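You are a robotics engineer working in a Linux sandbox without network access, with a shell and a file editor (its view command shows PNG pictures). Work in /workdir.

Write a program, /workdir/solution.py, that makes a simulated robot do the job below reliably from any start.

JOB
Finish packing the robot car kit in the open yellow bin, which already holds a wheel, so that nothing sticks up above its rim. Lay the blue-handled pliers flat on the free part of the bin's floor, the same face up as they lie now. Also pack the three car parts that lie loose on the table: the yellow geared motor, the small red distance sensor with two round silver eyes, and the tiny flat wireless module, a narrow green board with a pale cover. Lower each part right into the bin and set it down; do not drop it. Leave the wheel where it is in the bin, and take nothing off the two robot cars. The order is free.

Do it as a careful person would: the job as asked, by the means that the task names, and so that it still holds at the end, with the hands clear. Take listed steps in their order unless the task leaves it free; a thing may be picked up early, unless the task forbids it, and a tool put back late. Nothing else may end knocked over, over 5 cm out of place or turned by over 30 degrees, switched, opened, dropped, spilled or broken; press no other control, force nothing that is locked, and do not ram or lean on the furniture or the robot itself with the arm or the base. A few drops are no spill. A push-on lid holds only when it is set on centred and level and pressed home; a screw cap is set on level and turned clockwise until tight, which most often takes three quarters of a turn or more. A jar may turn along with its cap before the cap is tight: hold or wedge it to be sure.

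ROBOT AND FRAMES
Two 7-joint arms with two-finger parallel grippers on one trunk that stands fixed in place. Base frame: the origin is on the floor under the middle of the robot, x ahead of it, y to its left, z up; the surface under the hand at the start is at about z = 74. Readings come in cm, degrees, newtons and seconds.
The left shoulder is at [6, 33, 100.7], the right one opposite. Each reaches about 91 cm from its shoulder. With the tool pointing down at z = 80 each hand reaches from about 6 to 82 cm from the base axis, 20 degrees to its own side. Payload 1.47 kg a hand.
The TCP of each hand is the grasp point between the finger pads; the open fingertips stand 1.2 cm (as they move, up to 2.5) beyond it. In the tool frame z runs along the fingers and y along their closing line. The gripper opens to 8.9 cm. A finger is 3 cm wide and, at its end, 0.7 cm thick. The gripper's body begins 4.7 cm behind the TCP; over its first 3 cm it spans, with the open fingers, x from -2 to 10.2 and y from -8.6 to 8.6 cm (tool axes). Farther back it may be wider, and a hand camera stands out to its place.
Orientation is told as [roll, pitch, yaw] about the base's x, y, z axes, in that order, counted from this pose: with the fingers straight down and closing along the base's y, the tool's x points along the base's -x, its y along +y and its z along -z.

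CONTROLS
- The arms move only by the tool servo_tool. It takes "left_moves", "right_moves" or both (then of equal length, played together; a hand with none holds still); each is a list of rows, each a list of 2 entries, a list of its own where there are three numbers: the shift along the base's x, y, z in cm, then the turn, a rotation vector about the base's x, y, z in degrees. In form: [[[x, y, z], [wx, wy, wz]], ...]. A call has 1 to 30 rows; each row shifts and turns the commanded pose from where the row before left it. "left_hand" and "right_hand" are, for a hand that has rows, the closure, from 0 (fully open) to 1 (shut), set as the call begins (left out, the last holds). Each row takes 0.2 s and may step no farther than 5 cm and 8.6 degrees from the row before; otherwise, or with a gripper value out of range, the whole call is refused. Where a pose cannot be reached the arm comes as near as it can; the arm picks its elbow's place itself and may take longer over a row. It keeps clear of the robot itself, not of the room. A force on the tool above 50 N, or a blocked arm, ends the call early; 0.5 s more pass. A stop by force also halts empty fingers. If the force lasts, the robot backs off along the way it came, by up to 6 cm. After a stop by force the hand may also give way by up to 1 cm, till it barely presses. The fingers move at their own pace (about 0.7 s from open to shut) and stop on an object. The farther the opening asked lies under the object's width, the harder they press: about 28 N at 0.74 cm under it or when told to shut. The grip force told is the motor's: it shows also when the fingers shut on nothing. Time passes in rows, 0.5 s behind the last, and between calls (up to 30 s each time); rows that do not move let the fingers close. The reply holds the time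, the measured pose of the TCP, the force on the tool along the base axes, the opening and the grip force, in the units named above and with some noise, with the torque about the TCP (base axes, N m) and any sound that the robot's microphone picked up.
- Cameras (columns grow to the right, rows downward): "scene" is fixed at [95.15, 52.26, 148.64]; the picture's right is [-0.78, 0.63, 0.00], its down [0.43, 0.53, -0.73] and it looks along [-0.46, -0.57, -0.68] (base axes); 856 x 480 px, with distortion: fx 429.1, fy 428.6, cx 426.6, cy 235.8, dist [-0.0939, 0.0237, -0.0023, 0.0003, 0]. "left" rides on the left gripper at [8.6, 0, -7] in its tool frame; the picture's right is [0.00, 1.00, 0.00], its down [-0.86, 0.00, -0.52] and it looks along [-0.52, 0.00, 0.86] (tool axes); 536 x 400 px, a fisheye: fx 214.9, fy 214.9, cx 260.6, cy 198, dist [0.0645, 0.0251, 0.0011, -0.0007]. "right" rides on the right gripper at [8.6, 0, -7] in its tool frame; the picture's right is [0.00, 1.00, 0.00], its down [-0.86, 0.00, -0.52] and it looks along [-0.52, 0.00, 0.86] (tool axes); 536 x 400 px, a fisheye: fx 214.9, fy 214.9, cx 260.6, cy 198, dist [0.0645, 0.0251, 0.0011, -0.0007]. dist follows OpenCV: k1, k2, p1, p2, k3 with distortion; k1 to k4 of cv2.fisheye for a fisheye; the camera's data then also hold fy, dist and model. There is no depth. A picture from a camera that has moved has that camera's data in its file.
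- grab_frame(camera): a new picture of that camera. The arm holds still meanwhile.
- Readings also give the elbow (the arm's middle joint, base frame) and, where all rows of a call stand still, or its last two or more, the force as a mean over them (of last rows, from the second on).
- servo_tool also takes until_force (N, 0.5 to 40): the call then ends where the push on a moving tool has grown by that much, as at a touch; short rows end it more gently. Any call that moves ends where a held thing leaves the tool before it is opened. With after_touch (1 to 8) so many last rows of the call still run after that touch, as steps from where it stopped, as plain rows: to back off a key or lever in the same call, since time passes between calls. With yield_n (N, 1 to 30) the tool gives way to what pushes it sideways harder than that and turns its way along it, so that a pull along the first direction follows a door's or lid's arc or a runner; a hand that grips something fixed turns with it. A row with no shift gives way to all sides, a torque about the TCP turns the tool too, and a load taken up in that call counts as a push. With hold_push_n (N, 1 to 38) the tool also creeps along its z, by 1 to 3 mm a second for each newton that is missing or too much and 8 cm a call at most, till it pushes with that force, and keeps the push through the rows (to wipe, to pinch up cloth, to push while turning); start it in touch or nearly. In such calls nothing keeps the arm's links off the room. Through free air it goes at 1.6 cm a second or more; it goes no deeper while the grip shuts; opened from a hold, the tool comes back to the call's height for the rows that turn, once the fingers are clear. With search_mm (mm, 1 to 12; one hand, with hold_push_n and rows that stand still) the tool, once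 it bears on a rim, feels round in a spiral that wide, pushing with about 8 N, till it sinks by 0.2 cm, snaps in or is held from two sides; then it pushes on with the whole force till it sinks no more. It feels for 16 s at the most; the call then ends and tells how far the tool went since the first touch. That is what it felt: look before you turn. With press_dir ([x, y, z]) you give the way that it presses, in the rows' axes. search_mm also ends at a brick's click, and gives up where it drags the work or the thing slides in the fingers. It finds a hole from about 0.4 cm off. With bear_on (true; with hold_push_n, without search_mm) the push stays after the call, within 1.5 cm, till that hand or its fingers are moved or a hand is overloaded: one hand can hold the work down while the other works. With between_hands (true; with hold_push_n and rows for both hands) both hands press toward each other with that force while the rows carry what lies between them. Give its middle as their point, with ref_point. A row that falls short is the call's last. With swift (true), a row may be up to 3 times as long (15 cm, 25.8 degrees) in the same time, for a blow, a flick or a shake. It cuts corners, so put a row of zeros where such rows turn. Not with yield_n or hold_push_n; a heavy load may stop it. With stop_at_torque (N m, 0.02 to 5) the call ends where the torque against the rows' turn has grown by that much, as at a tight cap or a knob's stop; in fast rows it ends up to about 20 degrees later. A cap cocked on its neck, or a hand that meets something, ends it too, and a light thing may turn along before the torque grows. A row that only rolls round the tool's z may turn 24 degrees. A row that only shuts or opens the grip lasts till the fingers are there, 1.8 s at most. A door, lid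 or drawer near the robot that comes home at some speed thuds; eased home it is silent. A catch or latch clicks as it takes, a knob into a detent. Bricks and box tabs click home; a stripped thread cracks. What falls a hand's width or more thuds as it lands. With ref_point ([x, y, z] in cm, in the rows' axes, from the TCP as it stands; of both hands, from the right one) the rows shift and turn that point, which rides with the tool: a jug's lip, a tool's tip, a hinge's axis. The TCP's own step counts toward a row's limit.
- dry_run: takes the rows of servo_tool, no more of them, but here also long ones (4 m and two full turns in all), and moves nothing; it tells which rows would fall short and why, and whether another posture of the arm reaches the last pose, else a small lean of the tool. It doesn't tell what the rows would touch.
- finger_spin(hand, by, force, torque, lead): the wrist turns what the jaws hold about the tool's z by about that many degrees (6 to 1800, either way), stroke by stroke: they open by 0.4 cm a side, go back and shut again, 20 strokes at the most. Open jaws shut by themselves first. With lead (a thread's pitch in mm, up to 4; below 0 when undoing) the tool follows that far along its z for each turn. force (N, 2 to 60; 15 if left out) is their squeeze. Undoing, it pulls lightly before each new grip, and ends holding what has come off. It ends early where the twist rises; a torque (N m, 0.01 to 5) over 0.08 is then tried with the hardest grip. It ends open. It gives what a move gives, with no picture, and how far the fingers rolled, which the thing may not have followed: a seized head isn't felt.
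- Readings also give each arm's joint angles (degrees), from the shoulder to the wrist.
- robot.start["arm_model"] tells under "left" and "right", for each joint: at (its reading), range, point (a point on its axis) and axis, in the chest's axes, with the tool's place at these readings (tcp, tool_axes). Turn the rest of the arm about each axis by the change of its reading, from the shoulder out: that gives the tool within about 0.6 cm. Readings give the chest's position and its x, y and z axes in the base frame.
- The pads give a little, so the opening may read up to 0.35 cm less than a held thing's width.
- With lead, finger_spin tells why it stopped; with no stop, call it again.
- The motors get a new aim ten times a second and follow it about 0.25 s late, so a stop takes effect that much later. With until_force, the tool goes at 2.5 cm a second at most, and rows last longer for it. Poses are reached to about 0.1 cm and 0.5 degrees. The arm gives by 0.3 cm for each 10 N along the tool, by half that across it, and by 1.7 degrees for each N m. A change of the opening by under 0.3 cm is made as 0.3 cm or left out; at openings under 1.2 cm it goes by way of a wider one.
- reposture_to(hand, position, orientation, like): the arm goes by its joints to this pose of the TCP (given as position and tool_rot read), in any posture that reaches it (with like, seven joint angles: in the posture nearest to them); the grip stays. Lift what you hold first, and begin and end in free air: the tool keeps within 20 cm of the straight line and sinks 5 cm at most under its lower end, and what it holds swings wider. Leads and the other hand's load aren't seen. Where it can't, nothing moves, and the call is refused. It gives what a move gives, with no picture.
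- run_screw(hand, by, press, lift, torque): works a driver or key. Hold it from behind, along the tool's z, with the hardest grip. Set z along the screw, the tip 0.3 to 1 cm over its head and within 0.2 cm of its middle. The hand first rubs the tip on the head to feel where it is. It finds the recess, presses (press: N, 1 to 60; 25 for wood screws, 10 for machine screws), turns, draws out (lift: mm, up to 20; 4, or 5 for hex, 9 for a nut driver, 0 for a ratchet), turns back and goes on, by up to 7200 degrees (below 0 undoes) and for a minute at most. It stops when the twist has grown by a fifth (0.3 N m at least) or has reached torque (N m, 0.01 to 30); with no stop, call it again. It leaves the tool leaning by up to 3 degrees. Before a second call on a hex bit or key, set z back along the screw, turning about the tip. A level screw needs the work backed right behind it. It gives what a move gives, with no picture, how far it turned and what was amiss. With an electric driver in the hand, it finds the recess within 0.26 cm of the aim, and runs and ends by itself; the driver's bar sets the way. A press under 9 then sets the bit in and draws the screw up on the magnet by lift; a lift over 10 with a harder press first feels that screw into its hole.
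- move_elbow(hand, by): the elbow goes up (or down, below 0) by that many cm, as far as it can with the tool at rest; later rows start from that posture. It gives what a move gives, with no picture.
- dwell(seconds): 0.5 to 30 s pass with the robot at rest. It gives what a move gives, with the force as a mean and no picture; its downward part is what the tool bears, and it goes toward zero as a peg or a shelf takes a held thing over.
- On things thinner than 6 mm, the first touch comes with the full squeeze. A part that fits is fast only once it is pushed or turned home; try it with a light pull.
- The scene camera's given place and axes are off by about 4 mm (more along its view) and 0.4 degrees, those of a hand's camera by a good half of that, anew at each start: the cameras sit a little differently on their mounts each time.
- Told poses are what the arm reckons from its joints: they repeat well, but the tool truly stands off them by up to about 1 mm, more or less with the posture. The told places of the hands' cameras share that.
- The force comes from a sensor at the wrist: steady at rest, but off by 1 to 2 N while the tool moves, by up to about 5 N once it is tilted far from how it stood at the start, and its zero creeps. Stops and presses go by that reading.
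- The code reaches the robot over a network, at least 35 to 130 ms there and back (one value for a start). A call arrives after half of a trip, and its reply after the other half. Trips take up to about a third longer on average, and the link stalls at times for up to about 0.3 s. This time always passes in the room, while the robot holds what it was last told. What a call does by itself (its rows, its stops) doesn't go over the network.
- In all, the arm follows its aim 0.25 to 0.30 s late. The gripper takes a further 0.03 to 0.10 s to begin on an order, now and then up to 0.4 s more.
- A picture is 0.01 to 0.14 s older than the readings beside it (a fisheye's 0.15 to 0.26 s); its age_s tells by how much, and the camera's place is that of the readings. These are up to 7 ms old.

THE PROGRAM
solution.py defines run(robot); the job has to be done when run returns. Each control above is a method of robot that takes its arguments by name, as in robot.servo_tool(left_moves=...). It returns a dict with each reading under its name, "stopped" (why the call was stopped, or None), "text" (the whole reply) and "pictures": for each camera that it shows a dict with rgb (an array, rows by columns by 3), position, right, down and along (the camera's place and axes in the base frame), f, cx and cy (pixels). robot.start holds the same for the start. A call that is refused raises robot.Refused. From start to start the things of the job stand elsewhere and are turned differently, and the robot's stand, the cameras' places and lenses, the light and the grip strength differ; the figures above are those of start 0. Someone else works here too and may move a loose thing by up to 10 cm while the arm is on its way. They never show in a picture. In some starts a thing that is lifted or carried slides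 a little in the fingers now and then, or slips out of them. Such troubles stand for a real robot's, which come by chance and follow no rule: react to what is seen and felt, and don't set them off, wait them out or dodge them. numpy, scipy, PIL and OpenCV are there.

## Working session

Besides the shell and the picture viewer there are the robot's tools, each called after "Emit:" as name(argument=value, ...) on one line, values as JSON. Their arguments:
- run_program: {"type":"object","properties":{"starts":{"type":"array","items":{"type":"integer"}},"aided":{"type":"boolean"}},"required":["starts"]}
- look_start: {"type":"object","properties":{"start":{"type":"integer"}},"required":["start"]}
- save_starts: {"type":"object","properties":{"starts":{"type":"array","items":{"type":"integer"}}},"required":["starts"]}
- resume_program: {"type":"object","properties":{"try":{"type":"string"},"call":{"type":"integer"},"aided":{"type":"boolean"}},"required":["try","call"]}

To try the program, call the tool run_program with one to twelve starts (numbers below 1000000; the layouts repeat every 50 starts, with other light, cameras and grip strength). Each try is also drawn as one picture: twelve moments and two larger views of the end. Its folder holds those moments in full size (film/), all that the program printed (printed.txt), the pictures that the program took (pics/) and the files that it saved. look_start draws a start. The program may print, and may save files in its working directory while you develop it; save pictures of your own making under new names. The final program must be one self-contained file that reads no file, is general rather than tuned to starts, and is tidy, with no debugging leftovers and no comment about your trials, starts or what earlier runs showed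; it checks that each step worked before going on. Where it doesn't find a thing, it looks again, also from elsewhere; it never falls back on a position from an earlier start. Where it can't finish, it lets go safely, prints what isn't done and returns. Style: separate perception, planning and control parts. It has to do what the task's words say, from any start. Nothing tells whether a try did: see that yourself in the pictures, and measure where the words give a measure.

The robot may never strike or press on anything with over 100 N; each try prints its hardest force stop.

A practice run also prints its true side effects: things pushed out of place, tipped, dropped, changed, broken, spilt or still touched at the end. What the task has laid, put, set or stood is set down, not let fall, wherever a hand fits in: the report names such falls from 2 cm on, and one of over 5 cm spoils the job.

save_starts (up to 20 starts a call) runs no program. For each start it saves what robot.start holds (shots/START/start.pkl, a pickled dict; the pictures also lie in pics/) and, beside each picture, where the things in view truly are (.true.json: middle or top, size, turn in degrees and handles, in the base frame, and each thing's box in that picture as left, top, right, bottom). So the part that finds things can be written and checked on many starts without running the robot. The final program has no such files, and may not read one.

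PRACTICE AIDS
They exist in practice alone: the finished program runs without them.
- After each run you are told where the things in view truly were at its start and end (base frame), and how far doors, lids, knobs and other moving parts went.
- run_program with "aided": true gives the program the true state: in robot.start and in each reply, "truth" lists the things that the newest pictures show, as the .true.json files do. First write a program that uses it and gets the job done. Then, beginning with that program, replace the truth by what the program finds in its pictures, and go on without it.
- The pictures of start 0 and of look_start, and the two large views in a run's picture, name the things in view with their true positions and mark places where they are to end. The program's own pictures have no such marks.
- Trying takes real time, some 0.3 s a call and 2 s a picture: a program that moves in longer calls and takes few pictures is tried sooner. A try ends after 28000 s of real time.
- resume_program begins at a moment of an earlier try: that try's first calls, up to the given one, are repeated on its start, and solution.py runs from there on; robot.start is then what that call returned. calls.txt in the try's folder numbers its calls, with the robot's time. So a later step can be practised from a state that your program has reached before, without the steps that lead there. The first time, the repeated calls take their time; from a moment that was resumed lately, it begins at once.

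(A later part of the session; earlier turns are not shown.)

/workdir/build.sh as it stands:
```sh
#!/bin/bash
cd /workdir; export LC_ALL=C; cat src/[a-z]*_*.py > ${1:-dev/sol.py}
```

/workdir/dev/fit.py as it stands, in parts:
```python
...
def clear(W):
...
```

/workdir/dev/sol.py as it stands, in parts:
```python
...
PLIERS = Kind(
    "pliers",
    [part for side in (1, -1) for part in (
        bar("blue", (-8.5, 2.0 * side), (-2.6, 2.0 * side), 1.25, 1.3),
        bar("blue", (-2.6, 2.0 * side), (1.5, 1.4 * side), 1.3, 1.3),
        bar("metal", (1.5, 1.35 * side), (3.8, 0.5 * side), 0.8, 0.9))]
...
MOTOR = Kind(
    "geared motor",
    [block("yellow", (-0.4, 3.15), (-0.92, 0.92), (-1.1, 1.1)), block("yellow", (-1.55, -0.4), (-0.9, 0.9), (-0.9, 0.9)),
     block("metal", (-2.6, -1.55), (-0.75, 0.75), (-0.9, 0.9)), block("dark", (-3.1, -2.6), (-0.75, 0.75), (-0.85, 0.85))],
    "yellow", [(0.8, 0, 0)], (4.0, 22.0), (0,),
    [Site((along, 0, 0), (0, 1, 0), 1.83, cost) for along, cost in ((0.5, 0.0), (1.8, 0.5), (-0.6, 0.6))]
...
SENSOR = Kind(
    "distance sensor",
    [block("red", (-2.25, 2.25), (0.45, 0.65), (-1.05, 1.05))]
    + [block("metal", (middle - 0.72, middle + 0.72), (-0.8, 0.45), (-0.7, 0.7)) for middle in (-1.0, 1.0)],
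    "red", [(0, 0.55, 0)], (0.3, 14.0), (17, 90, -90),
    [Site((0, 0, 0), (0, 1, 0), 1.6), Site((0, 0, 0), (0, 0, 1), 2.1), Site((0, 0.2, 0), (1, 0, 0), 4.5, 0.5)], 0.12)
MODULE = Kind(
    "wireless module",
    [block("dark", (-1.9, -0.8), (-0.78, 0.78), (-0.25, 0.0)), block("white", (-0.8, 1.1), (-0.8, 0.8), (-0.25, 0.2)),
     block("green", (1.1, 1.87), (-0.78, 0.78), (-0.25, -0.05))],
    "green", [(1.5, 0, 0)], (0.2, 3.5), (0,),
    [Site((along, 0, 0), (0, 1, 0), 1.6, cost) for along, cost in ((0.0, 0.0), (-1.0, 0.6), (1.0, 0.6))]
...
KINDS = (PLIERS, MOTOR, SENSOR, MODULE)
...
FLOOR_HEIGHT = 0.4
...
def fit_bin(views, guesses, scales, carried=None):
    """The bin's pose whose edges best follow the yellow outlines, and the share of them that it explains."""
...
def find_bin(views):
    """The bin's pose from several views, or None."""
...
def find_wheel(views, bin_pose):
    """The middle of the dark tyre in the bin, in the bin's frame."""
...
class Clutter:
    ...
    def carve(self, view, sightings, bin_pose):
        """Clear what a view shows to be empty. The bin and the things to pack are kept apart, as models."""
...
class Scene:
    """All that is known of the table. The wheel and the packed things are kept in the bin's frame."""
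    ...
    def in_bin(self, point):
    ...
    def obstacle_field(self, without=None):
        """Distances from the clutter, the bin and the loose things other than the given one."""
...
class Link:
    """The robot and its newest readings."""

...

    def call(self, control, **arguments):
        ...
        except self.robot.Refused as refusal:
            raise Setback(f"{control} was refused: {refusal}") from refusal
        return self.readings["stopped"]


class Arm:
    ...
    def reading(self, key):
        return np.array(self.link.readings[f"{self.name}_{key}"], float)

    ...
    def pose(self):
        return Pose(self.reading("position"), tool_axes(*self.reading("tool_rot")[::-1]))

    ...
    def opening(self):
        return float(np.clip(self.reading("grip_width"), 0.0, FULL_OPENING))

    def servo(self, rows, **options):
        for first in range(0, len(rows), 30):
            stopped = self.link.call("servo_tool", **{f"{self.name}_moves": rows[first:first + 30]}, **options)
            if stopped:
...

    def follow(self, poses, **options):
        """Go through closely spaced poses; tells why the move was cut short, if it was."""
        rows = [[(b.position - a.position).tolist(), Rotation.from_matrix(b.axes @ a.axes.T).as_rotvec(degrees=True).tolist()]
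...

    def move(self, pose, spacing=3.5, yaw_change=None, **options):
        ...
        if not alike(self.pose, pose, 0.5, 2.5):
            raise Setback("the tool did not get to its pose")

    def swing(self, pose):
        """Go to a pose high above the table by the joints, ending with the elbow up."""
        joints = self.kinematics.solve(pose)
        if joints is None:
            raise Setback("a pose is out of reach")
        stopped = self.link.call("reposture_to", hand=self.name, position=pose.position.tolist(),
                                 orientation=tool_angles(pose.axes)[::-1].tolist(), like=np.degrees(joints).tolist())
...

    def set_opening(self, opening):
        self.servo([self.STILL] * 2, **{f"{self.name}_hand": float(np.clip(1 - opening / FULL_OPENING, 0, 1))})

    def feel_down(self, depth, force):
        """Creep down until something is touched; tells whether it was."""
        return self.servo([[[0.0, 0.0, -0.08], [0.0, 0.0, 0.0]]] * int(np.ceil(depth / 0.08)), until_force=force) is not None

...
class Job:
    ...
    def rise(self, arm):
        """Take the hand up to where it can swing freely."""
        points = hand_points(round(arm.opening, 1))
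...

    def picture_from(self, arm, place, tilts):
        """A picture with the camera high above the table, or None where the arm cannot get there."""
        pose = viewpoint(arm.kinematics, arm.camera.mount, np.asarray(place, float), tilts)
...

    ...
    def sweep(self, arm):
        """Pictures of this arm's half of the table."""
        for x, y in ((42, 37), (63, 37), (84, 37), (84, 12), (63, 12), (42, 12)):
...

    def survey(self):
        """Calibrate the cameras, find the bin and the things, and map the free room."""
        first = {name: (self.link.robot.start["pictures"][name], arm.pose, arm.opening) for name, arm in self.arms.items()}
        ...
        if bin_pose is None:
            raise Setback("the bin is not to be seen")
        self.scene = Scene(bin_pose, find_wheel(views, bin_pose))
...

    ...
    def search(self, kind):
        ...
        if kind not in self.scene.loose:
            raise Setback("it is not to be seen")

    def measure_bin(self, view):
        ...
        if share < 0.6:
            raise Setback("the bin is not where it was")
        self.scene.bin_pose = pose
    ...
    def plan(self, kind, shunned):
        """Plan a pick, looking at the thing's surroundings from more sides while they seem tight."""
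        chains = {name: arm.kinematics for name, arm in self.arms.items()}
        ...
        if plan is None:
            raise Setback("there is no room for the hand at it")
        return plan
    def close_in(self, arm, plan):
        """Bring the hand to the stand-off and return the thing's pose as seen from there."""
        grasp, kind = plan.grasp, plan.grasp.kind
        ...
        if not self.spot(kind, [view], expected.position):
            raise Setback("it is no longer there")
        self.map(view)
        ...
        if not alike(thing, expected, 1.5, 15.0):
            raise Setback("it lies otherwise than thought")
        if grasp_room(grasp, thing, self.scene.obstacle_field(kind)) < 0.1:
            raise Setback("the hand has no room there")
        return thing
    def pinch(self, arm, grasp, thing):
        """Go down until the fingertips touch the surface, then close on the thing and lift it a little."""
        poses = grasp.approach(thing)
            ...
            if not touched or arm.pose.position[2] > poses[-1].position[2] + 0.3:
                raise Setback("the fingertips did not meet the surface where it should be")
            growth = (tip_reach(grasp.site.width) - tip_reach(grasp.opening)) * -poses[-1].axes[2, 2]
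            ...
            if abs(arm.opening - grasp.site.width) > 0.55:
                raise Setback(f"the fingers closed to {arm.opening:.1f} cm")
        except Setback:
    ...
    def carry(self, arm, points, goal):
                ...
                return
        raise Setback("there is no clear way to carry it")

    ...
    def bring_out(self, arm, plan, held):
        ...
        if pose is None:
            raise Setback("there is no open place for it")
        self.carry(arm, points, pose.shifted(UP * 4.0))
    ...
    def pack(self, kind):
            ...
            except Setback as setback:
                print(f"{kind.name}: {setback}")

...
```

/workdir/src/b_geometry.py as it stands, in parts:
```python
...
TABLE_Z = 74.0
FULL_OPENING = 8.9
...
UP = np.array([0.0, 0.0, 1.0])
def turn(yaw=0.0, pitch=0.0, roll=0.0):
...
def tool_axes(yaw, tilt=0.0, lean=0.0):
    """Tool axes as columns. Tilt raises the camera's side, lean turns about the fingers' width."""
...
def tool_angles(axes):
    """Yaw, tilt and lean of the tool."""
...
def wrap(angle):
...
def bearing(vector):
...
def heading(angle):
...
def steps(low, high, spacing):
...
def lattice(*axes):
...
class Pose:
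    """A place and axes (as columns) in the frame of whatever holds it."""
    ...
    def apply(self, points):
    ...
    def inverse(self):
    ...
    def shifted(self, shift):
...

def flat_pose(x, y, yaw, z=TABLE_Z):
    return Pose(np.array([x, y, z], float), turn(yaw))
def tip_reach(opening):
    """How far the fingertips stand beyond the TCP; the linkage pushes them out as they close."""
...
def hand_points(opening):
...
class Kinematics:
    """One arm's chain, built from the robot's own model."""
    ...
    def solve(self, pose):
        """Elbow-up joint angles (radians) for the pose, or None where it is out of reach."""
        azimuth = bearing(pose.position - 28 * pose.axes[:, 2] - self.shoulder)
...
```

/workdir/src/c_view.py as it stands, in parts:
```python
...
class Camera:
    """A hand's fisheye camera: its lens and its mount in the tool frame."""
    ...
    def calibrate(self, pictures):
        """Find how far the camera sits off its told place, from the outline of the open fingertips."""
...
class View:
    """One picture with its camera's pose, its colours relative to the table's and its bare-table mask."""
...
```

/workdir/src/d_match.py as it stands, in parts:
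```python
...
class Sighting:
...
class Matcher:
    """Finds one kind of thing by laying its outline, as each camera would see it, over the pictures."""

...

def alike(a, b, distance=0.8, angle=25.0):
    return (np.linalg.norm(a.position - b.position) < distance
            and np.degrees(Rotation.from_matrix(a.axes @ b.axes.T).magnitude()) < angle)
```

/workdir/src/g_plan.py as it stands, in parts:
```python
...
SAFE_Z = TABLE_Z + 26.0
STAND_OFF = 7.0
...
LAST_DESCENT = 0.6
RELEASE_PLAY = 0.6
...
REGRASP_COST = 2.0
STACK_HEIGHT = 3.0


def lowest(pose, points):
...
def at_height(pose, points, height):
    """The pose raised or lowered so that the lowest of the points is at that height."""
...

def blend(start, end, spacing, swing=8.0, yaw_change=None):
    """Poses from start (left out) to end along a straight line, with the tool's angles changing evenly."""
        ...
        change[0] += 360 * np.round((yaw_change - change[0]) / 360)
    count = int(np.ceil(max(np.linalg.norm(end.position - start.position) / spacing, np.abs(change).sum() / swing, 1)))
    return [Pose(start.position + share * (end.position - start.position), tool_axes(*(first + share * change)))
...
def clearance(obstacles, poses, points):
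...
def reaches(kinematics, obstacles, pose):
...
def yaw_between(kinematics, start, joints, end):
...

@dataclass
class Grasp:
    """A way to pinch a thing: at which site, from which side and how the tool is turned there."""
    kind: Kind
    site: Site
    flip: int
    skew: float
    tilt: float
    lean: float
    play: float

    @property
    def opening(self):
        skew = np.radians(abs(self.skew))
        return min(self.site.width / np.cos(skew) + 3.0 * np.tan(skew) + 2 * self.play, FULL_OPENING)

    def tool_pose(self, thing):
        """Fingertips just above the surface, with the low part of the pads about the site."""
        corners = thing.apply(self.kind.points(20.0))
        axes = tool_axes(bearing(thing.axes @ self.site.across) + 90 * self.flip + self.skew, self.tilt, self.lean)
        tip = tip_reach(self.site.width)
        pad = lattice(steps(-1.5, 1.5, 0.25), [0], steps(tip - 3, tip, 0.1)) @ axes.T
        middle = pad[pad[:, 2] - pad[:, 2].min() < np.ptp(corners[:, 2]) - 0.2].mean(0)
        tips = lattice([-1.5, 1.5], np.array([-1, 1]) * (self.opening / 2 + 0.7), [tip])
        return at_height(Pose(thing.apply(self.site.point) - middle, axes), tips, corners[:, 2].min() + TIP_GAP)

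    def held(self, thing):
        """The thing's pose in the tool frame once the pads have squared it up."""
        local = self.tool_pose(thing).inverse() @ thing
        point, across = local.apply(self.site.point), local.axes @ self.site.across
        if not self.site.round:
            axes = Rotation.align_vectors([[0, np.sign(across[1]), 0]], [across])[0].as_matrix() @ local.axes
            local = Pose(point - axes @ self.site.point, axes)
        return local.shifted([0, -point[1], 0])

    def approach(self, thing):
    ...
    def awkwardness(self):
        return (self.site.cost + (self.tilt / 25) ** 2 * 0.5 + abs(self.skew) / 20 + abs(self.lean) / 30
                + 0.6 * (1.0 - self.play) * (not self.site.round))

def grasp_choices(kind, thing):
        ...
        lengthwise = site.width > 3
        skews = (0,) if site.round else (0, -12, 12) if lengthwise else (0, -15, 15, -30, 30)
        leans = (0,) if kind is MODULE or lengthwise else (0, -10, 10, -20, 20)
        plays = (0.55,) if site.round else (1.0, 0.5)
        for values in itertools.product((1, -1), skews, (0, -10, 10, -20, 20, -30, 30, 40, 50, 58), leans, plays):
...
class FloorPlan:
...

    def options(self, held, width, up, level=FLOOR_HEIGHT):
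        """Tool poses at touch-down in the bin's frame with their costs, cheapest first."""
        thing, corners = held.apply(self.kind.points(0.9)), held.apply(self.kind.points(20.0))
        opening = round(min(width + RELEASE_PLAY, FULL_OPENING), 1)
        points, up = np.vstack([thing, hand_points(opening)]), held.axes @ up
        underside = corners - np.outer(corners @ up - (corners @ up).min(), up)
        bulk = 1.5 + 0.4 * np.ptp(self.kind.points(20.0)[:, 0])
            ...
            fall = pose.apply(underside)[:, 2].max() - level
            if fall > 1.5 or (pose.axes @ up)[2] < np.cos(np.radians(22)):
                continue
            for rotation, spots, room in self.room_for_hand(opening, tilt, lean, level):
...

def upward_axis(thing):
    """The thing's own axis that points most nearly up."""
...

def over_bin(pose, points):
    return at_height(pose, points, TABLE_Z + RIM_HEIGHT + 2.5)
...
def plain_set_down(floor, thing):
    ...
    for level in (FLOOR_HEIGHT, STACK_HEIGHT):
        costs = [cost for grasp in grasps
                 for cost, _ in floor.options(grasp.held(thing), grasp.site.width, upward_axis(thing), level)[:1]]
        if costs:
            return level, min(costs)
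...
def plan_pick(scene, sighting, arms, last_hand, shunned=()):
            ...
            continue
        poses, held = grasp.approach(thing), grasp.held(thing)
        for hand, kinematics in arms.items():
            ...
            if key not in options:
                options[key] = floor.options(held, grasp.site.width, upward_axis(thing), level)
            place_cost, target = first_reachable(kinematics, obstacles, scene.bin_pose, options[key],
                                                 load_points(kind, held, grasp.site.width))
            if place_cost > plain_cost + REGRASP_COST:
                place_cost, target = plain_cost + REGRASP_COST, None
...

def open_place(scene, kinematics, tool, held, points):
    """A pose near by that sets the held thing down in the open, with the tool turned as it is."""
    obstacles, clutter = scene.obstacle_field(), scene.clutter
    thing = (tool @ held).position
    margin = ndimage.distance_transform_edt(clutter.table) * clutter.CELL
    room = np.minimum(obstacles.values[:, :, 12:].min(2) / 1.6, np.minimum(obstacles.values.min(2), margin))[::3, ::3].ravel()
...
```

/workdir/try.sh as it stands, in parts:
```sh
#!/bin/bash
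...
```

```bash
cd /workdir && python3 - <<'EOF'
def sub(f,a,b):
    s=open(f).read(); assert s.count(a)==1,(f,a,s.count(a)); open(f,'w').write(s.replace(a,b))
f='src/g_plan.py'
sub(f,'''@dataclass
class Grasp:''','''@dataclass
class Load:
    """A thing in the fingers: its pose in the tool frame, and its own axis that pointed up as it lay."""
    kind: Kind
    site: Site
    held: Pose
    width: float
    up: np.ndarray

    @property
    def points(self):
        return np.vstack([hand_points(round(self.width, 1)), self.held.apply(self.kind.points(0.9))])

    def sighting(self, tool):
        return Sighting(self.kind, tool @ self.held, 1.0)

    def free_side_rise(self, tool):
        return np.degrees(np.arcsin((tool.axes @ self.held.axes @ self.site.free_side)[2]))

    def keeps_shut(self, tool):
        return self.site.free_side is None or self.free_side_rise(tool) > 8.0

    def cradled(self, tool):
        """The tool rolled so that gravity draws the pliers shut."""
        if self.site.free_side is None:
            return tool
        length = np.cross(tool.axes @ self.held.axes @ self.site.free_side, UP)
        roll = length / np.linalg.norm(length) * (CRADLE_ROLL - self.free_side_rise(tool))
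        return Pose(tool.position, Rotation.from_rotvec(roll, degrees=True).as_matrix() @ tool.axes)


@dataclass
class Grasp:''')
sub(f,'STACK_HEIGHT = 3.0\n','STACK_HEIGHT = 3.0\nCRADLE_ROLL = 22.0\n')
sub(f,'''    def held(self, thing):
        """The thing's pose in the tool frame once the pads have squared it up."""
''','''    def load(self, thing):
        """How the thing sits in the fingers once the pads have squared it up."""
''')
sub(f,'''        if not self.site.round:
            axes = Rot''','''        if self.kind is not PLIERS:
            axes = Rot''')
sub(f,'''        return local.shifted([0, -point[1], 0])
''','''        up = np.eye(3)[np.argmax(np.abs(thing.axes[2]))]
        return Load(self.kind, self.site, local.shifted([0, -point[1], 0]), self.site.width, up * np.sign(thing.axes[2] @ up))
''')
sub(f,'(not self.site.round))','(self.kind is not PLIERS))')
sub(f,'skews = (0,) if site.round else','skews = (0,) if kind is PLIERS else')
sub(f,'plays = (0.55,) if site.round else','plays = (0.55,) if kind is PLIERS else')
sub(f,'''    def options(self, held, width, up, level=FLOOR_HEIGHT):''','''    def options(self, load, level):''')
sub(f,'''        thing, corners = held.apply(self.kind.points(0.9)), held.apply(self.kind.points(20.0))
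        opening = round(min(width + RELEASE_PLAY, FULL_OPENING), 1)
        points, up = np.vstack([thing, hand_points(opening)]), held.axes @ up
''','''        thing, corners = load.held.apply(self.kind.points(0.9)), load.held.apply(self.kind.points(20.0))
        opening = round(min(load.width + RELEASE_PLAY, FULL_OPENING), 1)
        points, up = np.vstack([thing, hand_points(opening)]), load.held.axes @ load.up
''')
sub(f,'''np.cos(np.radians(22)):
                continue''','''np.cos(np.radians(22)) or not load.keeps_shut(pose):
                continue''')
s=open(f).read()
a=s.index('def upward_axis'); b=s.index('def over_bin')
s=s[:a]+s[b:]; open(f,'w').write(s)
sub(f,'''        costs = [cost for grasp in grasps
                 for cost, _ in floor.options(grasp.held(thing), grasp.site.width, upward_axis(thing), level)[:1]]
''','''        costs = [cost for grasp in grasps for cost, _ in floor.options(grasp.load(thing), level)[:1]]
''')
sub(f,'poses, held = grasp.approach(thing), grasp.held(thing)','poses, load = grasp.approach(thing), grasp.load(thing)')
sub(f,'''floor.options(held, grasp.site.width, upward_axis(thing), level)
            place_cost, target = first_reachable(kinematics, obstacles, scene.bin_pose, options[key],
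                                                 load_points(kind, held, grasp.site.width))
''','''floor.options(load, level)
            place_cost, target = first_reachable(kinematics, obstacles, scene.bin_pose, options[key], load.points)
''')
sub(f,'''def open_place(scene, kinematics, tool, held, points):''','''def plan_set_down(scene, kinematics, load, tool, level, shunned):
    """The best tool pose at touch-down in the bin's frame, rather one that turns the tool little, or None."""
    axes = (scene.bin_pose.inverse() @ tool).axes
    options = [(cost + angle_between(pose.axes, axes) / 200 + sum(alike(pose, other, 2.0, 40.0) for other in shunned), pose)
               for cost, pose in FloorPlan(scene, load.kind).options(load, level)]
    options.sort(key=lambda item: item[0])
    return first_reachable(kinematics, scene.obstacle_field(), scene.bin_pose, options, load.points)[1]


def plan_carry(scene, kinematics, load, tool, joints, goal):
    """Closely spaced poses on the lowest clear way to the goal, or None."""
    obstacles, points = scene.obstacle_field(), load.points
    for height in steps(max(lowest(goal, points), min(lowest(tool, points), SAFE_Z)), SAFE_Z, 3.0):
        ends = [way_up(kinematics, obstacles, pose, points, height) for pose in (tool, goal)]
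        if any(end is None for end in ends):
            continue
        first, last = (load.cradled(end) if reaches(kinematics, obstacles, load.cradled(end)) else end for end in ends)
        yaw_change = yaw_between(kinematics, first, joints, last)
        transit = blend(ends[0], first, 3.0) + blend(first, last, 3.0, yaw_change) + blend(last, ends[1], 3.0)
        if clearance(obstacles, transit, points) > 1.5:
            return blend(tool, ends[0], 3.0) + transit + blend(ends[1], goal, 3.0)
    return None


def open_place(scene, kinematics, load, tool):''')
sub(f,'''    obstacles, clutter = scene.obstacle_field(), scene.clutter
    thing = (tool @ held).position
''','''    obstacles, clutter, points = scene.obstacle_field(), scene.clutter, load.points
    thing = (tool @ load.held).position
''')
sub(f,'def blend(start, end, spacing, swing=8.0, yaw_change=None):','def blend(start, end, spacing, yaw_change=None):')
sub(f,'np.abs(change).sum() / swing, 1)','np.abs(change).sum() / 8.0, 1)')
sub('src/d_match.py','''def alike(a, b, distance=0.8, angle=25.0):
    return (np.linalg.norm(a.position - b.position) < distance
            and np.degrees(Rotation.from_matrix(a.axes @ b.axes.T).magnitude()) < angle)
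''','')
s=open('src/d_match.py').read().rstrip('\n')+'\n'; open('src/d_match.py','w').write(s)
sub('src/b_geometry.py','''def flat_pose(''','''def angle_between(first, second):
    return np.degrees(np.arccos(np.clip(((first * second).sum() - 1) / 2, -1, 1)))


def alike(a, b, distance=0.8, angle=25.0):
    return np.linalg.norm(a.position - b.position) < distance and angle_between(a.axes, b.axes) < angle


def flat_pose(''')
EOF
cat > src/h_control.py <<'EOF'


# ======================================================================================================
# Control
# ======================================================================================================

class Setback(Exception):
    """A step did not work out and has to be tried afresh."""


class Link:
    """The robot and its newest readings."""

    def __init__(self, robot):
        self.robot = robot
        self.readings = robot.start

    def call(self, control, **arguments):
        try:
            self.readings = getattr(self.robot, control)(**arguments)
        except self.robot.Refused as refusal:
            raise Setback(f"{control} was refused: {refusal}") from refusal
        return self.readings["stopped"]


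class Arm:
    """One arm with its gripper, its camera and what it holds."""
    STILL = [[0.0, 0.0, 0.0], [0.0, 0.0, 0.0]]

    def __init__(self, link, name):
        self.link, self.name = link, name
        self.kinematics = Kinematics(link.robot.start, name)
        self.camera = Camera(link.robot.start["pictures"][name], self.pose)
        self.side = np.sign(self.kinematics.shoulder[1])
        self.load = None

    def reading(self, key):
        return np.array(self.link.readings[f"{self.name}_{key}"], float)

    @property
    def pose(self):
        return Pose(self.reading("position"), tool_axes(*self.reading("tool_rot")[::-1]))

    @property
    def joints(self):
        return np.radians(self.reading("joint angles"))

    @property
    def opening(self):
        return float(np.clip(self.reading("grip_width"), 0.0, FULL_OPENING))

    @property
    def points(self):
        return self.load.points if self.load else hand_points(round(self.opening, 1))

    def call(self, control, **arguments):
        """Use a control and make sure that the load is still there afterwards."""
        stopped = self.link.call(control, **arguments)
        if self.load and stopped:
            self.link.call("dwell", seconds=0.8)
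        if self.load and self.opening < 0.25:
            self.load = None
            raise Setback("it slipped out of the fingers")
        return stopped

    def servo(self, rows, **options):
        for first in range(0, len(rows), 30):
            stopped = self.call("servo_tool", **{f"{self.name}_moves": rows[first:first + 30]}, **options)
            if stopped:
                return stopped
        return None

    def follow(self, poses, **options):
        """Go through closely spaced poses; tells why the move was cut short, if it was."""
        rows = [[(b.position - a.position).tolist(), Rotation.from_matrix(b.axes @ a.axes.T).as_rotvec(degrees=True).tolist()]
                for a, b in zip([self.pose] + poses, poses)]
        return self.servo(rows, **options)

    def travel(self, poses, **options):
        """Go through closely spaced poses and check that the tool got to the last."""
        stopped = self.follow(poses, **options)
        if not stopped and not alike(self.pose, poses[-1], 0.25, 1.2) and alike(self.pose, poses[-1], 3.0, 15.0):
            stopped = self.follow(blend(self.pose, poses[-1], 1.0), **options)
        if stopped or not alike(self.pose, poses[-1], 0.5, 2.5):
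            raise Setback(stopped or "the tool did not get to its pose")

    def move(self, pose, spacing=3.5, **options):
        self.travel(blend(self.pose, pose, spacing), **options)

    def swing(self, pose):
        """Go to a pose high above the table by the joints, ending with the elbow up."""
        joints = self.kinematics.solve(pose)
        if joints is None:
            raise Setback("a pose is out of reach")
        stopped = self.call("reposture_to", hand=self.name, position=pose.position.tolist(),
                            orientation=tool_angles(pose.axes)[::-1].tolist(), like=np.degrees(joints).tolist())
        if stopped:
            raise Setback(stopped)

    def set_opening(self, opening):
        self.servo([self.STILL] * 2, **{f"{self.name}_hand": float(np.clip(1 - opening / FULL_OPENING, 0, 1))})

    def release(self, play):
        """Open the fingers by a little and return where that leaves the thing."""
        sighting, self.load = self.load.sighting(self.pose), None
        self.set_opening(self.opening + play)
        return sighting

    def feel_down(self, depth, force):
        """Creep down until something is touched; tells whether it was."""
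        return self.servo([[[0.0, 0.0, -0.08], [0.0, 0.0, 0.0]]] * int(np.ceil(depth / 0.08)), until_force=force) is not None

    def picture(self):
        self.call("dwell", seconds=0.5)
        return self.link.robot.grab_frame(camera=self.name)["pictures"][self.name], self.pose, self.opening

    def look(self):
        return View(self.camera, *self.picture())

    def parking(self):
        return Pose(np.array([28.0, 45.0 * self.side, SAFE_Z + 10]), tool_axes(120 * self.side))


class Team:
    """Both arms. One at a time works over the table while the other waits at the side."""

    def __init__(self, robot):
        link = Link(robot)
        self.arms = {name: Arm(link, name) for name in ("left", "right")}
        self.active = None
        self.scene = None

    def rise(self, arm):
        """Take the hand up to where it can swing freely."""
        if lowest(arm.pose, arm.points) < SAFE_Z - 0.6:
            top = self.scene and way_up(arm.kinematics, self.scene.obstacle_field(), arm.pose, arm.points, SAFE_Z)
            arm.move(top or at_height(arm.pose, arm.points, SAFE_Z))

    def park(self, arm):
        if not alike(arm.pose, arm.parking(), 2.0):
            self.rise(arm)
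            arm.swing(arm.parking())

    def bring(self, arm, pose, opening):
        """Bring an empty hand to a pose high above the table."""
        for other in self.arms.values():
            if other is not arm:
                self.park(other)
        self.active = arm
        self.rise(arm)
        if abs(arm.opening - opening) > 0.3:
            arm.set_opening(opening)
        arm.swing(pose)

    def picture_from(self, arm, place, tilts):
        """A picture with the camera high above the table, or None where the arm cannot get there."""
        pose = viewpoint(arm.kinematics, arm.camera.mount, np.asarray(place, float), tilts)
        if pose is None:
            return None
        try:
            self.bring(arm, pose, FULL_OPENING)
        except Setback:
            return None
        return arm.picture()

    def nearest_arm(self, place):
        return min(self.arms.values(), key=lambda arm: np.linalg.norm(place - arm.kinematics.shoulder) - 8 * (arm is self.active))


class Scout:
    """Takes the pictures and keeps the scene up to date."""
    SEEN = 0.48
    SURE = 0.7

    def __init__(self, team):
        self.team = team
        self.matchers = {kind: Matcher(kind) for kind in KINDS}
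        self.mistakes = {kind: [] for kind in KINDS}
        self.last_place = {}
        self.scene = None

    def sweep(self, arm):
        """Pictures of this arm's half of the table."""
        for x, y in ((42, 37), (63, 37), (84, 37), (84, 12), (63, 12), (42, 12)):
            picture = self.team.picture_from(arm, [x, y * arm.side, SAFE_Z + 13], (15, 0, 31) if x < 50 else (31, 40))
            if picture is not None:
                yield picture

    def survey(self):
        """Calibrate the cameras, find the bin and the things, and map the free room."""
        arms = self.team.arms.values()
        first = {arm: (arm.link.robot.start["pictures"][arm.name], arm.pose, arm.opening) for arm in arms}
        views = []
        for arm in arms:
            pictures = [first[arm], *self.sweep(arm)]
            arm.camera.calibrate([picture for picture, _, _ in pictures])
            views += [View(arm.camera, *picture) for picture in pictures]
        bin_pose = find_bin(views)
        if bin_pose is None:
            raise Setback("the bin is not to be seen")
        self.scene = self.team.scene = Scene(bin_pose, find_wheel(views, bin_pose))
        for kind in KINDS:
            self.spot(kind, views)
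        for view in views:
            self.map(view)

    def spot(self, kind, views, near=None):
        """Note the best sighting of a thing on the table in the views and return its score."""
        def allowed(place):
            return (not self.scene.in_bin(place) and (near is None or np.linalg.norm(place - near) < 16)
                    and all(np.linalg.norm(place - wrong) > 3.5 for wrong in self.mistakes[kind]))

        found = self.matchers[kind].search(views, allowed)
        if not found or found[0].score < self.SEEN:
            return 0.0
        self.scene.loose[kind] = found[0]
        self.last_place[kind] = found[0].pose.position
        return found[0].score

    def map(self, view):
        self.scene.clutter.carve(view, self.scene.loose.values(), self.scene.bin_pose)

    def look_around(self, place):
        """Views from above and about a place, one at a time."""
        arm = self.team.nearest_arm(place)
        axes = turn(bearing(place - arm.kinematics.shoulder))
        for offset in ((0, 0), (6, 9), (6, -9), (-10, 8), (-10, -8), (12, 0)):
            picture = self.team.picture_from(arm, (place + axes @ [*offset, 0]) * [1, 1, 0] + UP * (SAFE_Z + 11), (31, 45, 15, 0))
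            if picture is not None:
                view = View(arm.camera, *picture)
                self.map(view)
                yield view

    def search(self, kind):
        """Look for a thing, first about the place where it was last and then all over the table."""
        views = []
        if kind in self.last_place:
            views += itertools.islice(self.look_around(self.last_place[kind]), 2)
            if self.spot(kind, views) > self.SURE:
                return
        for arm in sorted(self.team.arms.values(), key=lambda arm: arm is not self.team.active):
            views += [View(arm.camera, *picture) for picture in self.sweep(arm)]
            if self.spot(kind, views) > self.SURE:
                return
        if kind not in self.scene.loose:
            raise Setback("it is not to be seen")

    def measure_bin(self, view, carried):
        """Measure the bin afresh from a view just above it."""
        pose, share = fit_bin([view], [self.scene.bin_pose], (1.0, 0.2), carried)
        if share < 0.6:
            pose, share = fit_bin([view], [self.scene.bin_pose.shifted(shift) for shift in lattice([-6, 0, 6], [-6, 0, 6], [0])],
                                  (3.0, 1.0, 0.2), carried)
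        if share < 0.6:
            raise Setback("the bin is not where it was")
        self.scene.bin_pose = pose

    def confirm(self, kind):
        """Look into the bin for a thing just set down."""
        bin_pose = self.scene.bin_pose
        for y in (-4, 4):
            self.team.picture_from(self.team.active, bin_pose.apply([0, y, 36]), (31, 15, 0))


class Packer:
    """Handles one thing at a time: picks it up, carries it and sets it down."""
    TRIES = 6

    def __init__(self, team, scout):
        self.team, self.scout, self.scene = team, scout, scout.scene

    def plan(self, kind, shunned):
        """Plan a pick, looking at the thing's surroundings from more sides while they seem tight."""
        chains = {name: arm.kinematics for name, arm in self.team.arms.items()}
        views = self.scout.look_around(self.scene.loose[kind].pose.position)
        while True:
            plan = plan_pick(self.scene, self.scene.loose[kind], chains, self.team.active.name, shunned)
            if plan is not None and plan.strain < 1.2 and plan.target is not None:
                return plan
            if not list(itertools.islice(views, 3)):
                break
        if plan is None:
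            raise Setback("there is no room for the hand at it")
        return plan

    def close_in(self, arm, plan):
        """Bring the hand to the stand-off and return the thing's pose as seen from there."""
        grasp, kind = plan.grasp, plan.grasp.kind
        expected = self.scene.loose[kind].pose
        self.team.bring(arm, plan.entry, grasp.opening)
        arm.move(grasp.approach(expected)[0])
        view = arm.look()
        del self.scene.loose[kind]
        if not self.scout.spot(kind, [view], expected.position):
            raise Setback("it is no longer there")
        self.scout.map(view)
        thing = self.scene.loose[kind].pose
        if not alike(thing, expected, 1.5, 15.0):
            raise Setback("it lies otherwise than thought")
        if grasp_room(grasp, thing, self.scene.obstacle_field(kind)) < 0.1:
            raise Setback("the hand has no room there")
        return thing

    def pinch(self, arm, grasp, thing):
        """Go down until the fingertips touch the surface, then close on the thing and lift it a little."""
        poses = grasp.approach(thing)
        try:
            arm.move(poses[0])
            arm.move(poses[-2], 0.5, until_force=5.0)
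            touched = arm.feel_down(LAST_DESCENT + 0.5, 2.5)
            if not touched or arm.pose.position[2] > poses[-1].position[2] + 0.3:
                raise Setback("the fingertips did not meet the surface where it should be")
            growth = (tip_reach(grasp.site.width) - tip_reach(grasp.opening)) * -poses[-1].axes[2, 2]
            arm.servo([[[0.0, 0.0, 0.1 + max(growth, 0.0)], [0.0, 0.0, 0.0]]])
            arm.set_opening(0.0)
            if abs(arm.opening - grasp.site.width) > 0.55:
                raise Setback(f"the fingers closed to {arm.opening:.1f} cm")
        except Setback:
            arm.set_opening(max(grasp.opening, arm.opening + RELEASE_PLAY))
            arm.move(poses[-2])
            arm.move(poses[0])
            raise
        load = grasp.load(thing)
        held = arm.pose.inverse() @ poses[-1] @ load.held
        arm.load = replace(load, held=held.shifted([0, -held.apply(grasp.site.point)[1], 0]), width=arm.opening)
        del self.scene.loose[grasp.kind]
        arm.travel(blend(arm.pose, poses[-2], 0.5) + blend(poses[-2], poses[0], 2.0))

    def carry(self, arm, goal):
        poses = plan_carry(self.scene, arm.kinematics, arm.load, arm.pose, arm.joints, goal)
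        if poses is None:
            raise Setback("there is no clear way to carry it")
        arm.travel(poses)

    def lower(self, arm, pose, depth):
        """Lower the load until it bears on something. If that is not near the pose, take it up again."""
        start = arm.pose
        touched = (arm.follow(blend(start, pose.shifted(UP * 1.2), 0.5), until_force=5.0)
                   or arm.feel_down(1.2 + depth, 3.0))
        if touched and arm.pose.position[2] < pose.position[2] + 1.3:
            return True
        arm.move(start, 2.0)
        return False

    def stow(self, arm, plan):
        """Carry the load into the bin, set it down and take the hand out."""
        self.carry(arm, over_bin(self.scene.bin_pose @ plan.target, arm.points))
        shunned = []
        for _ in range(3):
            self.scout.measure_bin(arm.look(), arm.load.sighting(arm.pose))
            target = plan_set_down(self.scene, arm.kinematics, arm.load, arm.pose, plan.level, shunned)
            if target is None:
                break
            pose = self.scene.bin_pose @ target
            if not alike(arm.pose, over_bin(pose, arm.points), 3.0, 20.0):
                self.carry(arm, over_bin(pose, arm.points))
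            arm.move(over_bin(pose, arm.points))
            if self.lower(arm, pose, plan.level + 0.8):
                sighting = arm.release(RELEASE_PLAY)
                self.scene.packed[sighting.kind] = self.scene.bin_pose.inverse() @ sighting.pose
                arm.move(over_bin(arm.pose, arm.points), 1.0)
                return
            shunned.append(target)
        raise Setback("it could not be set down in the bin")

    def put_on_table(self, arm, tool):
        """Set the load down at an open place near the given tool pose, where it can be taken anew."""
        pose = open_place(self.scene, arm.kinematics, arm.load, tool)
        if pose is None:
            raise Setback("there is no open place for it")
        self.carry(arm, pose.shifted(UP * 4.0))
        if not self.lower(arm, pose, 1.2):
            raise Setback("it did not come to rest on the table")
        sighting = arm.release(2.0)
        self.scene.loose[sighting.kind] = sighting
        arm.move(arm.pose.shifted(UP * 0.5 - arm.pose.axes[:, 2] * STAND_OFF), 2.0)

    def let_go(self, arm, tool):
        """Get rid of the load without letting it fall: on the open table, else on whatever is below."""
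        try:
            self.put_on_table(arm, tool)
        except Setback:
            if arm.load:
                start = arm.pose
                arm.follow(blend(start, at_height(start, arm.points, TABLE_Z - 1.0), 0.3), until_force=3.0)
                arm.release(RELEASE_PLAY)
                arm.move(start, 2.0)

    def attempt(self, kind, shunned):
        """One go at a thing. It ends in the bin, or at a better place on the table."""
        if kind not in self.scene.loose:
            self.scout.search(kind)
        plan = self.plan(kind, shunned)
        arm = self.team.arms[plan.hand]
        thing = self.close_in(arm, plan)
        tool = plan.grasp.tool_pose(thing)
        try:
            self.pinch(arm, plan.grasp, thing)
            if plan.target is None:
                self.put_on_table(arm, tool)
            else:
                self.stow(arm, plan)
                self.scout.confirm(kind)
        except Setback:
            self.scene.loose.pop(kind, None)
            self.scout.last_place[kind] = arm.pose.position
            if arm.load:
                self.let_go(arm, tool)
            raise

    def pack(self, kind):
        shunned = []
        for _ in range(self.TRIES):
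            try:
                self.attempt(kind, shunned)
            except Setback as setback:
                print(f"{kind.name}: {setback}")
                if "not to be seen" in str(setback) or "no room for" in str(setback):
                    return
            if kind in self.scene.packed:
                return


def run(robot):
    team = Team(robot)
    scout = Scout(team)
    scout.survey()
    packer = Packer(team, scout)
    for kind in KINDS:
        packer.pack(kind)
    team.park(team.active)
EOF
cat > dev/hooks.py <<'EOF'


# ---------------- DEV HOOKS ----------------
import pickle as _pk, time as _tm
np.set_printoptions(precision=2, suppress=True, linewidth=170)
_T = {}
_N = [0]
_L = [None, 0]
_t0 = _tm.process_time()
def _log(*a):
    print('[%5.1f|%3.0f|%d]' % (_L[0].readings['t'], _tm.process_time() - _t0, _L[1]), *a)
_call = Link.call
def _lcall(self, control, **k):
    _L[0] = self; _L[1] += 1
    r = _call(self, control, **k)
    if r and 'as much as was asked' not in r: _log('STOP', control, r[:160])
    return r
Link.call = _lcall
def _true(kind):
    t = _T.get(kind.name)
    if t is None: return None
    x, y = t['centre'][:2]
    if kind.name == 'pliers':
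        p = np.array([x, y, 0]) + 0.78 * heading(t['yaw'] + 90); x, y = p[:2]
    return Pose(np.array([x, y, t['centre'][2]]), turn(t['yaw'] + {MOTOR: 90, SENSOR: 3, MODULE: -14}.get(kind, 0)))
def _cmp(kind, pose):
    t = _true(kind)
    return '' if t is None else 'err %s %.0f tilt %s/%.0f' % (pose.position - t.position, wrap(bearing(pose.axes[:, 0]) - bearing(t.axes[:, 0])), _T[kind.name]['tilt'], np.degrees(np.arccos(np.clip(pose.axes[2, 2], -1, 1))))
def _picture(self):
    self.call("dwell", seconds=0.5)
    r = self.link.robot.grab_frame(camera=self.name); _L[1] += 1
    if r.get('truth'): _T.clear()
    for t in r.get('truth') or []:
        if 'centre' in t: _T[t['name']] = t
    p = r['pictures'][self.name]
    ld = self.load and dict(kind=self.load.kind.name, held=(self.load.held.position, self.load.held.axes), site=self.load.site.point)
    sc = _SC[0] and dict(bin=(_SC[0].bin_pose.position, _SC[0].bin_pose.axes), packed={k.name: (v.position, v.axes) for k, v in _SC[0].packed.items()})
    _pk.dump(dict(p, hand=self.name, tool=(self.pose.position, self.pose.axes), w=self.opening, truth=r.get('truth'), stage=_STAGE[-1], load=ld, scene=sc), open('v%03d.pkl' % _N[0], 'wb')); _N[0] += 1
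    if self.load: _log('  held #%d w %.2f' % (_N[0] - 1, self.opening), _cmp(self.load.kind, self.pose @ self.load.held))
    return p, self.pose, self.opening
Arm.picture = _picture
_STAGE = ['']
_SC = [None]
def _wrap(cls, name, after=None):
    if not hasattr(cls, name): return
    f = getattr(cls, name)
    def g(self, *a, **k):
        _STAGE.append(name)
        try: r = f(self, *a, **k)
        finally: _STAGE.pop()
        if after:
            m = after(self, r, *a, **k)
            if m is not None: _log(name, m)
        return r
    setattr(cls, name, g)
def _plan(self, p, *a):
    g = p.grasp
    return '%s %s site %s flip %d skew %d tilt %d lean %d play %.1f strain %.2f cost %.2f lvl %.1f -> %s' % (g.kind.name[:6], p.hand, np.array(g.site.point[:2] + (g.site.width,)), g.flip, g.skew, g.tilt, g.lean, g.play, p.strain, p.cost, p.level, 'FETCH' if p.target is None else '%s %s' % (p.target.position[:2], tool_angles(p.target.axes)))
def _binerr(self):
    _SC[0] = self.scene
    b = self.scene.bin_pose; t = _T.get('parts bin')
    return '%s %.1f %s' % (b.position[:2], bearing(b.axes[:, 0]), '' if t is None else 'true %s %s' % (t['centre'][:2], t['yaw']))
def _loose(s, k): return '%.2f %s' % (s.scene.loose[k].score, s.scene.loose[k].pose.position[:2]) if k in s.scene.loose else '-'
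def _packed(s, k): return _cmp(k, s.scene.bin_pose @ s.scene.packed[k]) + ' at %s' % s.scene.packed[k].position if k in s.scene.packed else 'not packed'
_wrap(Scout, 'survey', lambda s, r: _binerr(s) + ' wheel %s ' % s.scene.wheel + ' | '.join(k.name[:4] + ' ' + _loose(s, k) for k in KINDS))
_wrap(Packer, 'plan', _plan)
_wrap(Scout, 'search', lambda s, r, k: _loose(s, k))
_wrap(Packer, 'close_in', lambda s, r, arm, p: '#%d %.2f %s' % (_N[0] - 1, s.scene.loose[p.grasp.kind].score, _cmp(p.grasp.kind, r)))
_wrap(Packer, 'pinch', lambda s, r, arm, *a: 'w %.2f held %s' % (arm.opening, arm.load.held.position))
_wrap(Packer, 'carry', lambda s, r, arm, *a: 'w %.2f q %s elbow z %.0f' % (arm.opening, arm.reading('joint angles').round(), arm.reading('elbow')[2]))
_wrap(Scout, 'measure_bin', lambda s, r, *a: _binerr(s))
_wrap(Packer, 'lower', lambda s, r, arm, pose, *a, **k: '%s early %.2f at %s %s F %s w %.2f' % (r, arm.pose.position[2] - pose.position[2], (s.scene.bin_pose.inverse() @ pose).position, tool_angles(pose.axes).round(), arm.reading('force'), arm.opening))
_wrap(Packer, 'stow')
_wrap(Scout, 'confirm', lambda s, r, k: '#%d %s %s bin %s' % (_N[0] - 1, r, _packed(s, k), _binerr(s)))
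_wrap(Packer, 'put_on_table', lambda *a: '')
_wrap(Packer, 'let_go', lambda *a: '')
EOF
./try.sh
```

```text
(no output)
```

Emit:
run_program(starts=[0], aided=true)

```text
start 0: the program ran to its end; ended at 315 s after 162 calls; force stops 0; side effects: none; picture: runs/013_start0/film.png
truly, at the start (base frame, cm): pliers middle [70.7, 2.8, 74.8], turned 136.0 degrees; parts bin top [46.0, 10.0, 74.4], turned 0.0 degrees; wireless module middle [76.0, 24.9, 74.3], turned 48.0 degrees; parts bin middle [46.0, 10.0, 80.2], turned 0.0 degrees; geared motor middle [44.5, -20.7, 75.1], turned -172.0 degrees; distance sensor middle [79.8, -9.9, 74.9], turned 125.0 degrees; spare wheel middle [49.4, 15.5, 75.6], turned -90.0 degrees
truly, at the end (base frame, cm): pliers middle [41.0, 10.1, 75.2], turned -97.0 degrees; parts bin top [46.0, 10.0, 74.4], turned 0.0 degrees; wireless module middle [45.5, 4.8, 74.7], turned -54.0 degrees; parts bin middle [46.0, 10.0, 80.2], turned 0.0 degrees; geared motor middle [49.1, 9.1, 75.5], turned 90.0 degrees; distance sensor middle [49.7, 2.0, 75.3], turned -176.0 degrees; kitchen scale tare button middle [42.4, 68.5, 75.9], slid to -0.0 (shut 0.0, open 0.2)
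truly, parts that move: kitchen scale tare button slides from 0 (shut) to 2 (open) mm: -0 at the start, -0 to -0 on the way, -0 at the end; tester plunger slides from 0 (shut) to 8 (open) mm: -0 at the start, -0 to -0 on the way, -0 at the end; test wheel turns from 0 (shut) to 360 (open) degrees: -0 at the start, -0 to -0 on the way, -0 at the end; voltage dial turns from 0 (shut) to 270 (open) degrees: 0 at the start, 0 to 0 on the way, 0 at the end; supply switch turns from -12 (shut) to 12 (open) degrees: -12 at the start, -12 to -12 on the way, -12 at the end; drive wheel turns from 0 (shut) to 360 (open) degrees: -0 at the start, -0 to -0 on the way, -0 at the end; upload button slides from 0 (shut) to 1 (open) mm: -0 at the start, -0 to -0 on the way, -0 at the end
re_bin [46.02 10.15] -0.2 true [46.0, 10.0] 0.0
[ 97.5| 16|56] lower True early 0.06 at [-1.25  1.    3.67] [-110.   20.  -20.] F [ 0.1 -0.3 -1.7] w 1.41
[113.3| 16|67] confirm #15 None err [-0.05  0.2   0.46] -5 tilt 1/9 at [-4.29  0.04  1.66] bin [46.02 10.15] -0.2 true [46.0, 10.0] 0.0
[113.3| 25|67] plan geared right site [0.5  0.   1.83] flip -1 skew 0 tilt 0 lean 0 play 1.0 strain 0.00 cost 2.55 lvl 0.4 -> [ 2.5 -1. ] [180.   0.  -5.]
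[130.6| 26|73] close_in #16 0.76 err [-0.06 -0.01  0.  ] 1 tilt 0/0
[142.7| 26|79] pinch w 1.83 held [ 0.49 -0.    1.55]
[147.5| 26|80] carry w 1.83 q [36. 25.  8. 94.  0. 58. 44.] elbow z 125
[148.5| 26|82]   held #17 w 1.83 err [-0.05  0.06 -0.03] 0 tilt 5/5
[148.5| 26|82] measure_bin [46.02 10.03] -0.1 true [46.0, 10.0] 0.0
[162.5| 28|86] lower True early -0.01 at [ 2.5  -1.    3.12] [180.   0.  -5.] F [ 0.  -0.1  0.3] w 1.83
[177.3| 28|97] confirm #19 None err [0.01 0.   0.07] 0 tilt 0/5 at [ 3.09 -0.92  1.57] bin [46.02 10.03] -0.1 true [46.0, 10.0] 0.0
[177.3| 35|97] plan distan right site [0.  0.  1.6] flip -1 skew 0 tilt 10 lean -20 play 1.0 strain 0.86 cost 3.04 lvl 0.4 -> [ 3.5 -5. ] [-170.   10.   15.]
[192.0| 36|103] close_in #20 0.88 err [ 0.12 -0.11  0.  ] -1 tilt 17/17
[204.9| 36|110] pinch w 1.56 held [-0.43  0.    2.87]
[209.5| 36|111] carry w 1.56 q [ 40.  24.   9.  93. -23.  66.  50.] elbow z 125
[210.5| 36|113]   held #21 w 1.56 err [ 0.14  0.25 -0.13] 0 tilt 36/15
[210.5| 36|113] measure_bin [46.07 10.06] -0.3 true [46.0, 10.0] 0.0
[224.5| 38|117] lower True early -0.00 at [ 3.5  -6.5   4.06] [-170.   10.   20.] F [ 0.  -0.1  0.5] w 1.56
[239.9| 38|128] confirm #23 None err [-0.04  0.61  0.03] -1 tilt 17/20 at [ 3.63 -7.44  1.33] bin [46.07 10.06] -0.3 true [46.0, 10.0] 0.0
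[239.9| 44|128] plan wirele left site [0.  0.  1.6] flip -1 skew 0 tilt 0 lean 0 play 1.0 strain 0.00 cost 0.58 lvl 0.4 -> [-0.25 -5.  ] [-70.   0.  -5.]
[257.9| 45|135] close_in #24 0.54 err [-0.22  0.32 -0.05] -13 tilt 0/0
[271.4| 45|141] pinch w 1.59 held [-0.02  0.    2.26]
[280.9| 45|143] carry w 1.59 q [ 56.   9. -23. 115.   9.  60. 137.] elbow z 129
[281.9| 45|145]   held #25 w 1.59 err [-0.   -0.03 -0.12] -0 tilt 13/6
[281.9| 45|145] measure_bin [45.96  9.84] 0.0 true [46.0, 10.0] 0.0
[296.0| 47|149] lower True early -0.08 at [-0.25 -5.    3.04] [-70.   0.  -5.] F [ 0.7 -0.4  0.9] w 1.59
[311.5| 47|160] confirm #27 None err [ 0.06 -0.02  0.01] -1 tilt 0/5 at [-0.4  -5.06  0.71] bin [45.96  9.84] 0.0 true [46.0, 10.0] 0.0
```

```bash
cd /workdir && python3 - <<'EOF'
s=open('dev/hooks.py').read()
s=s.replace("""    print('[%5.1f|%3.0f|%d]' % (_L[0].readings['t'], _tm.process_time() - _t0, _L[1]), *a)
""","""    with open('log.txt', 'a') as f: _bi.print('[%3.0f|%d]' % (_L[0].readings['t'], _L[1]), *a, file=f)
def print(*a): _log('!!', *a)
""").replace("import pickle as _pk,","import builtins as _bi, pickle as _pk,")
open('dev/hooks.py','w').write(s)
EOF
./try.sh; mkdir -p bak; cp -r src bak/src_013
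```

```text
(no output)
```

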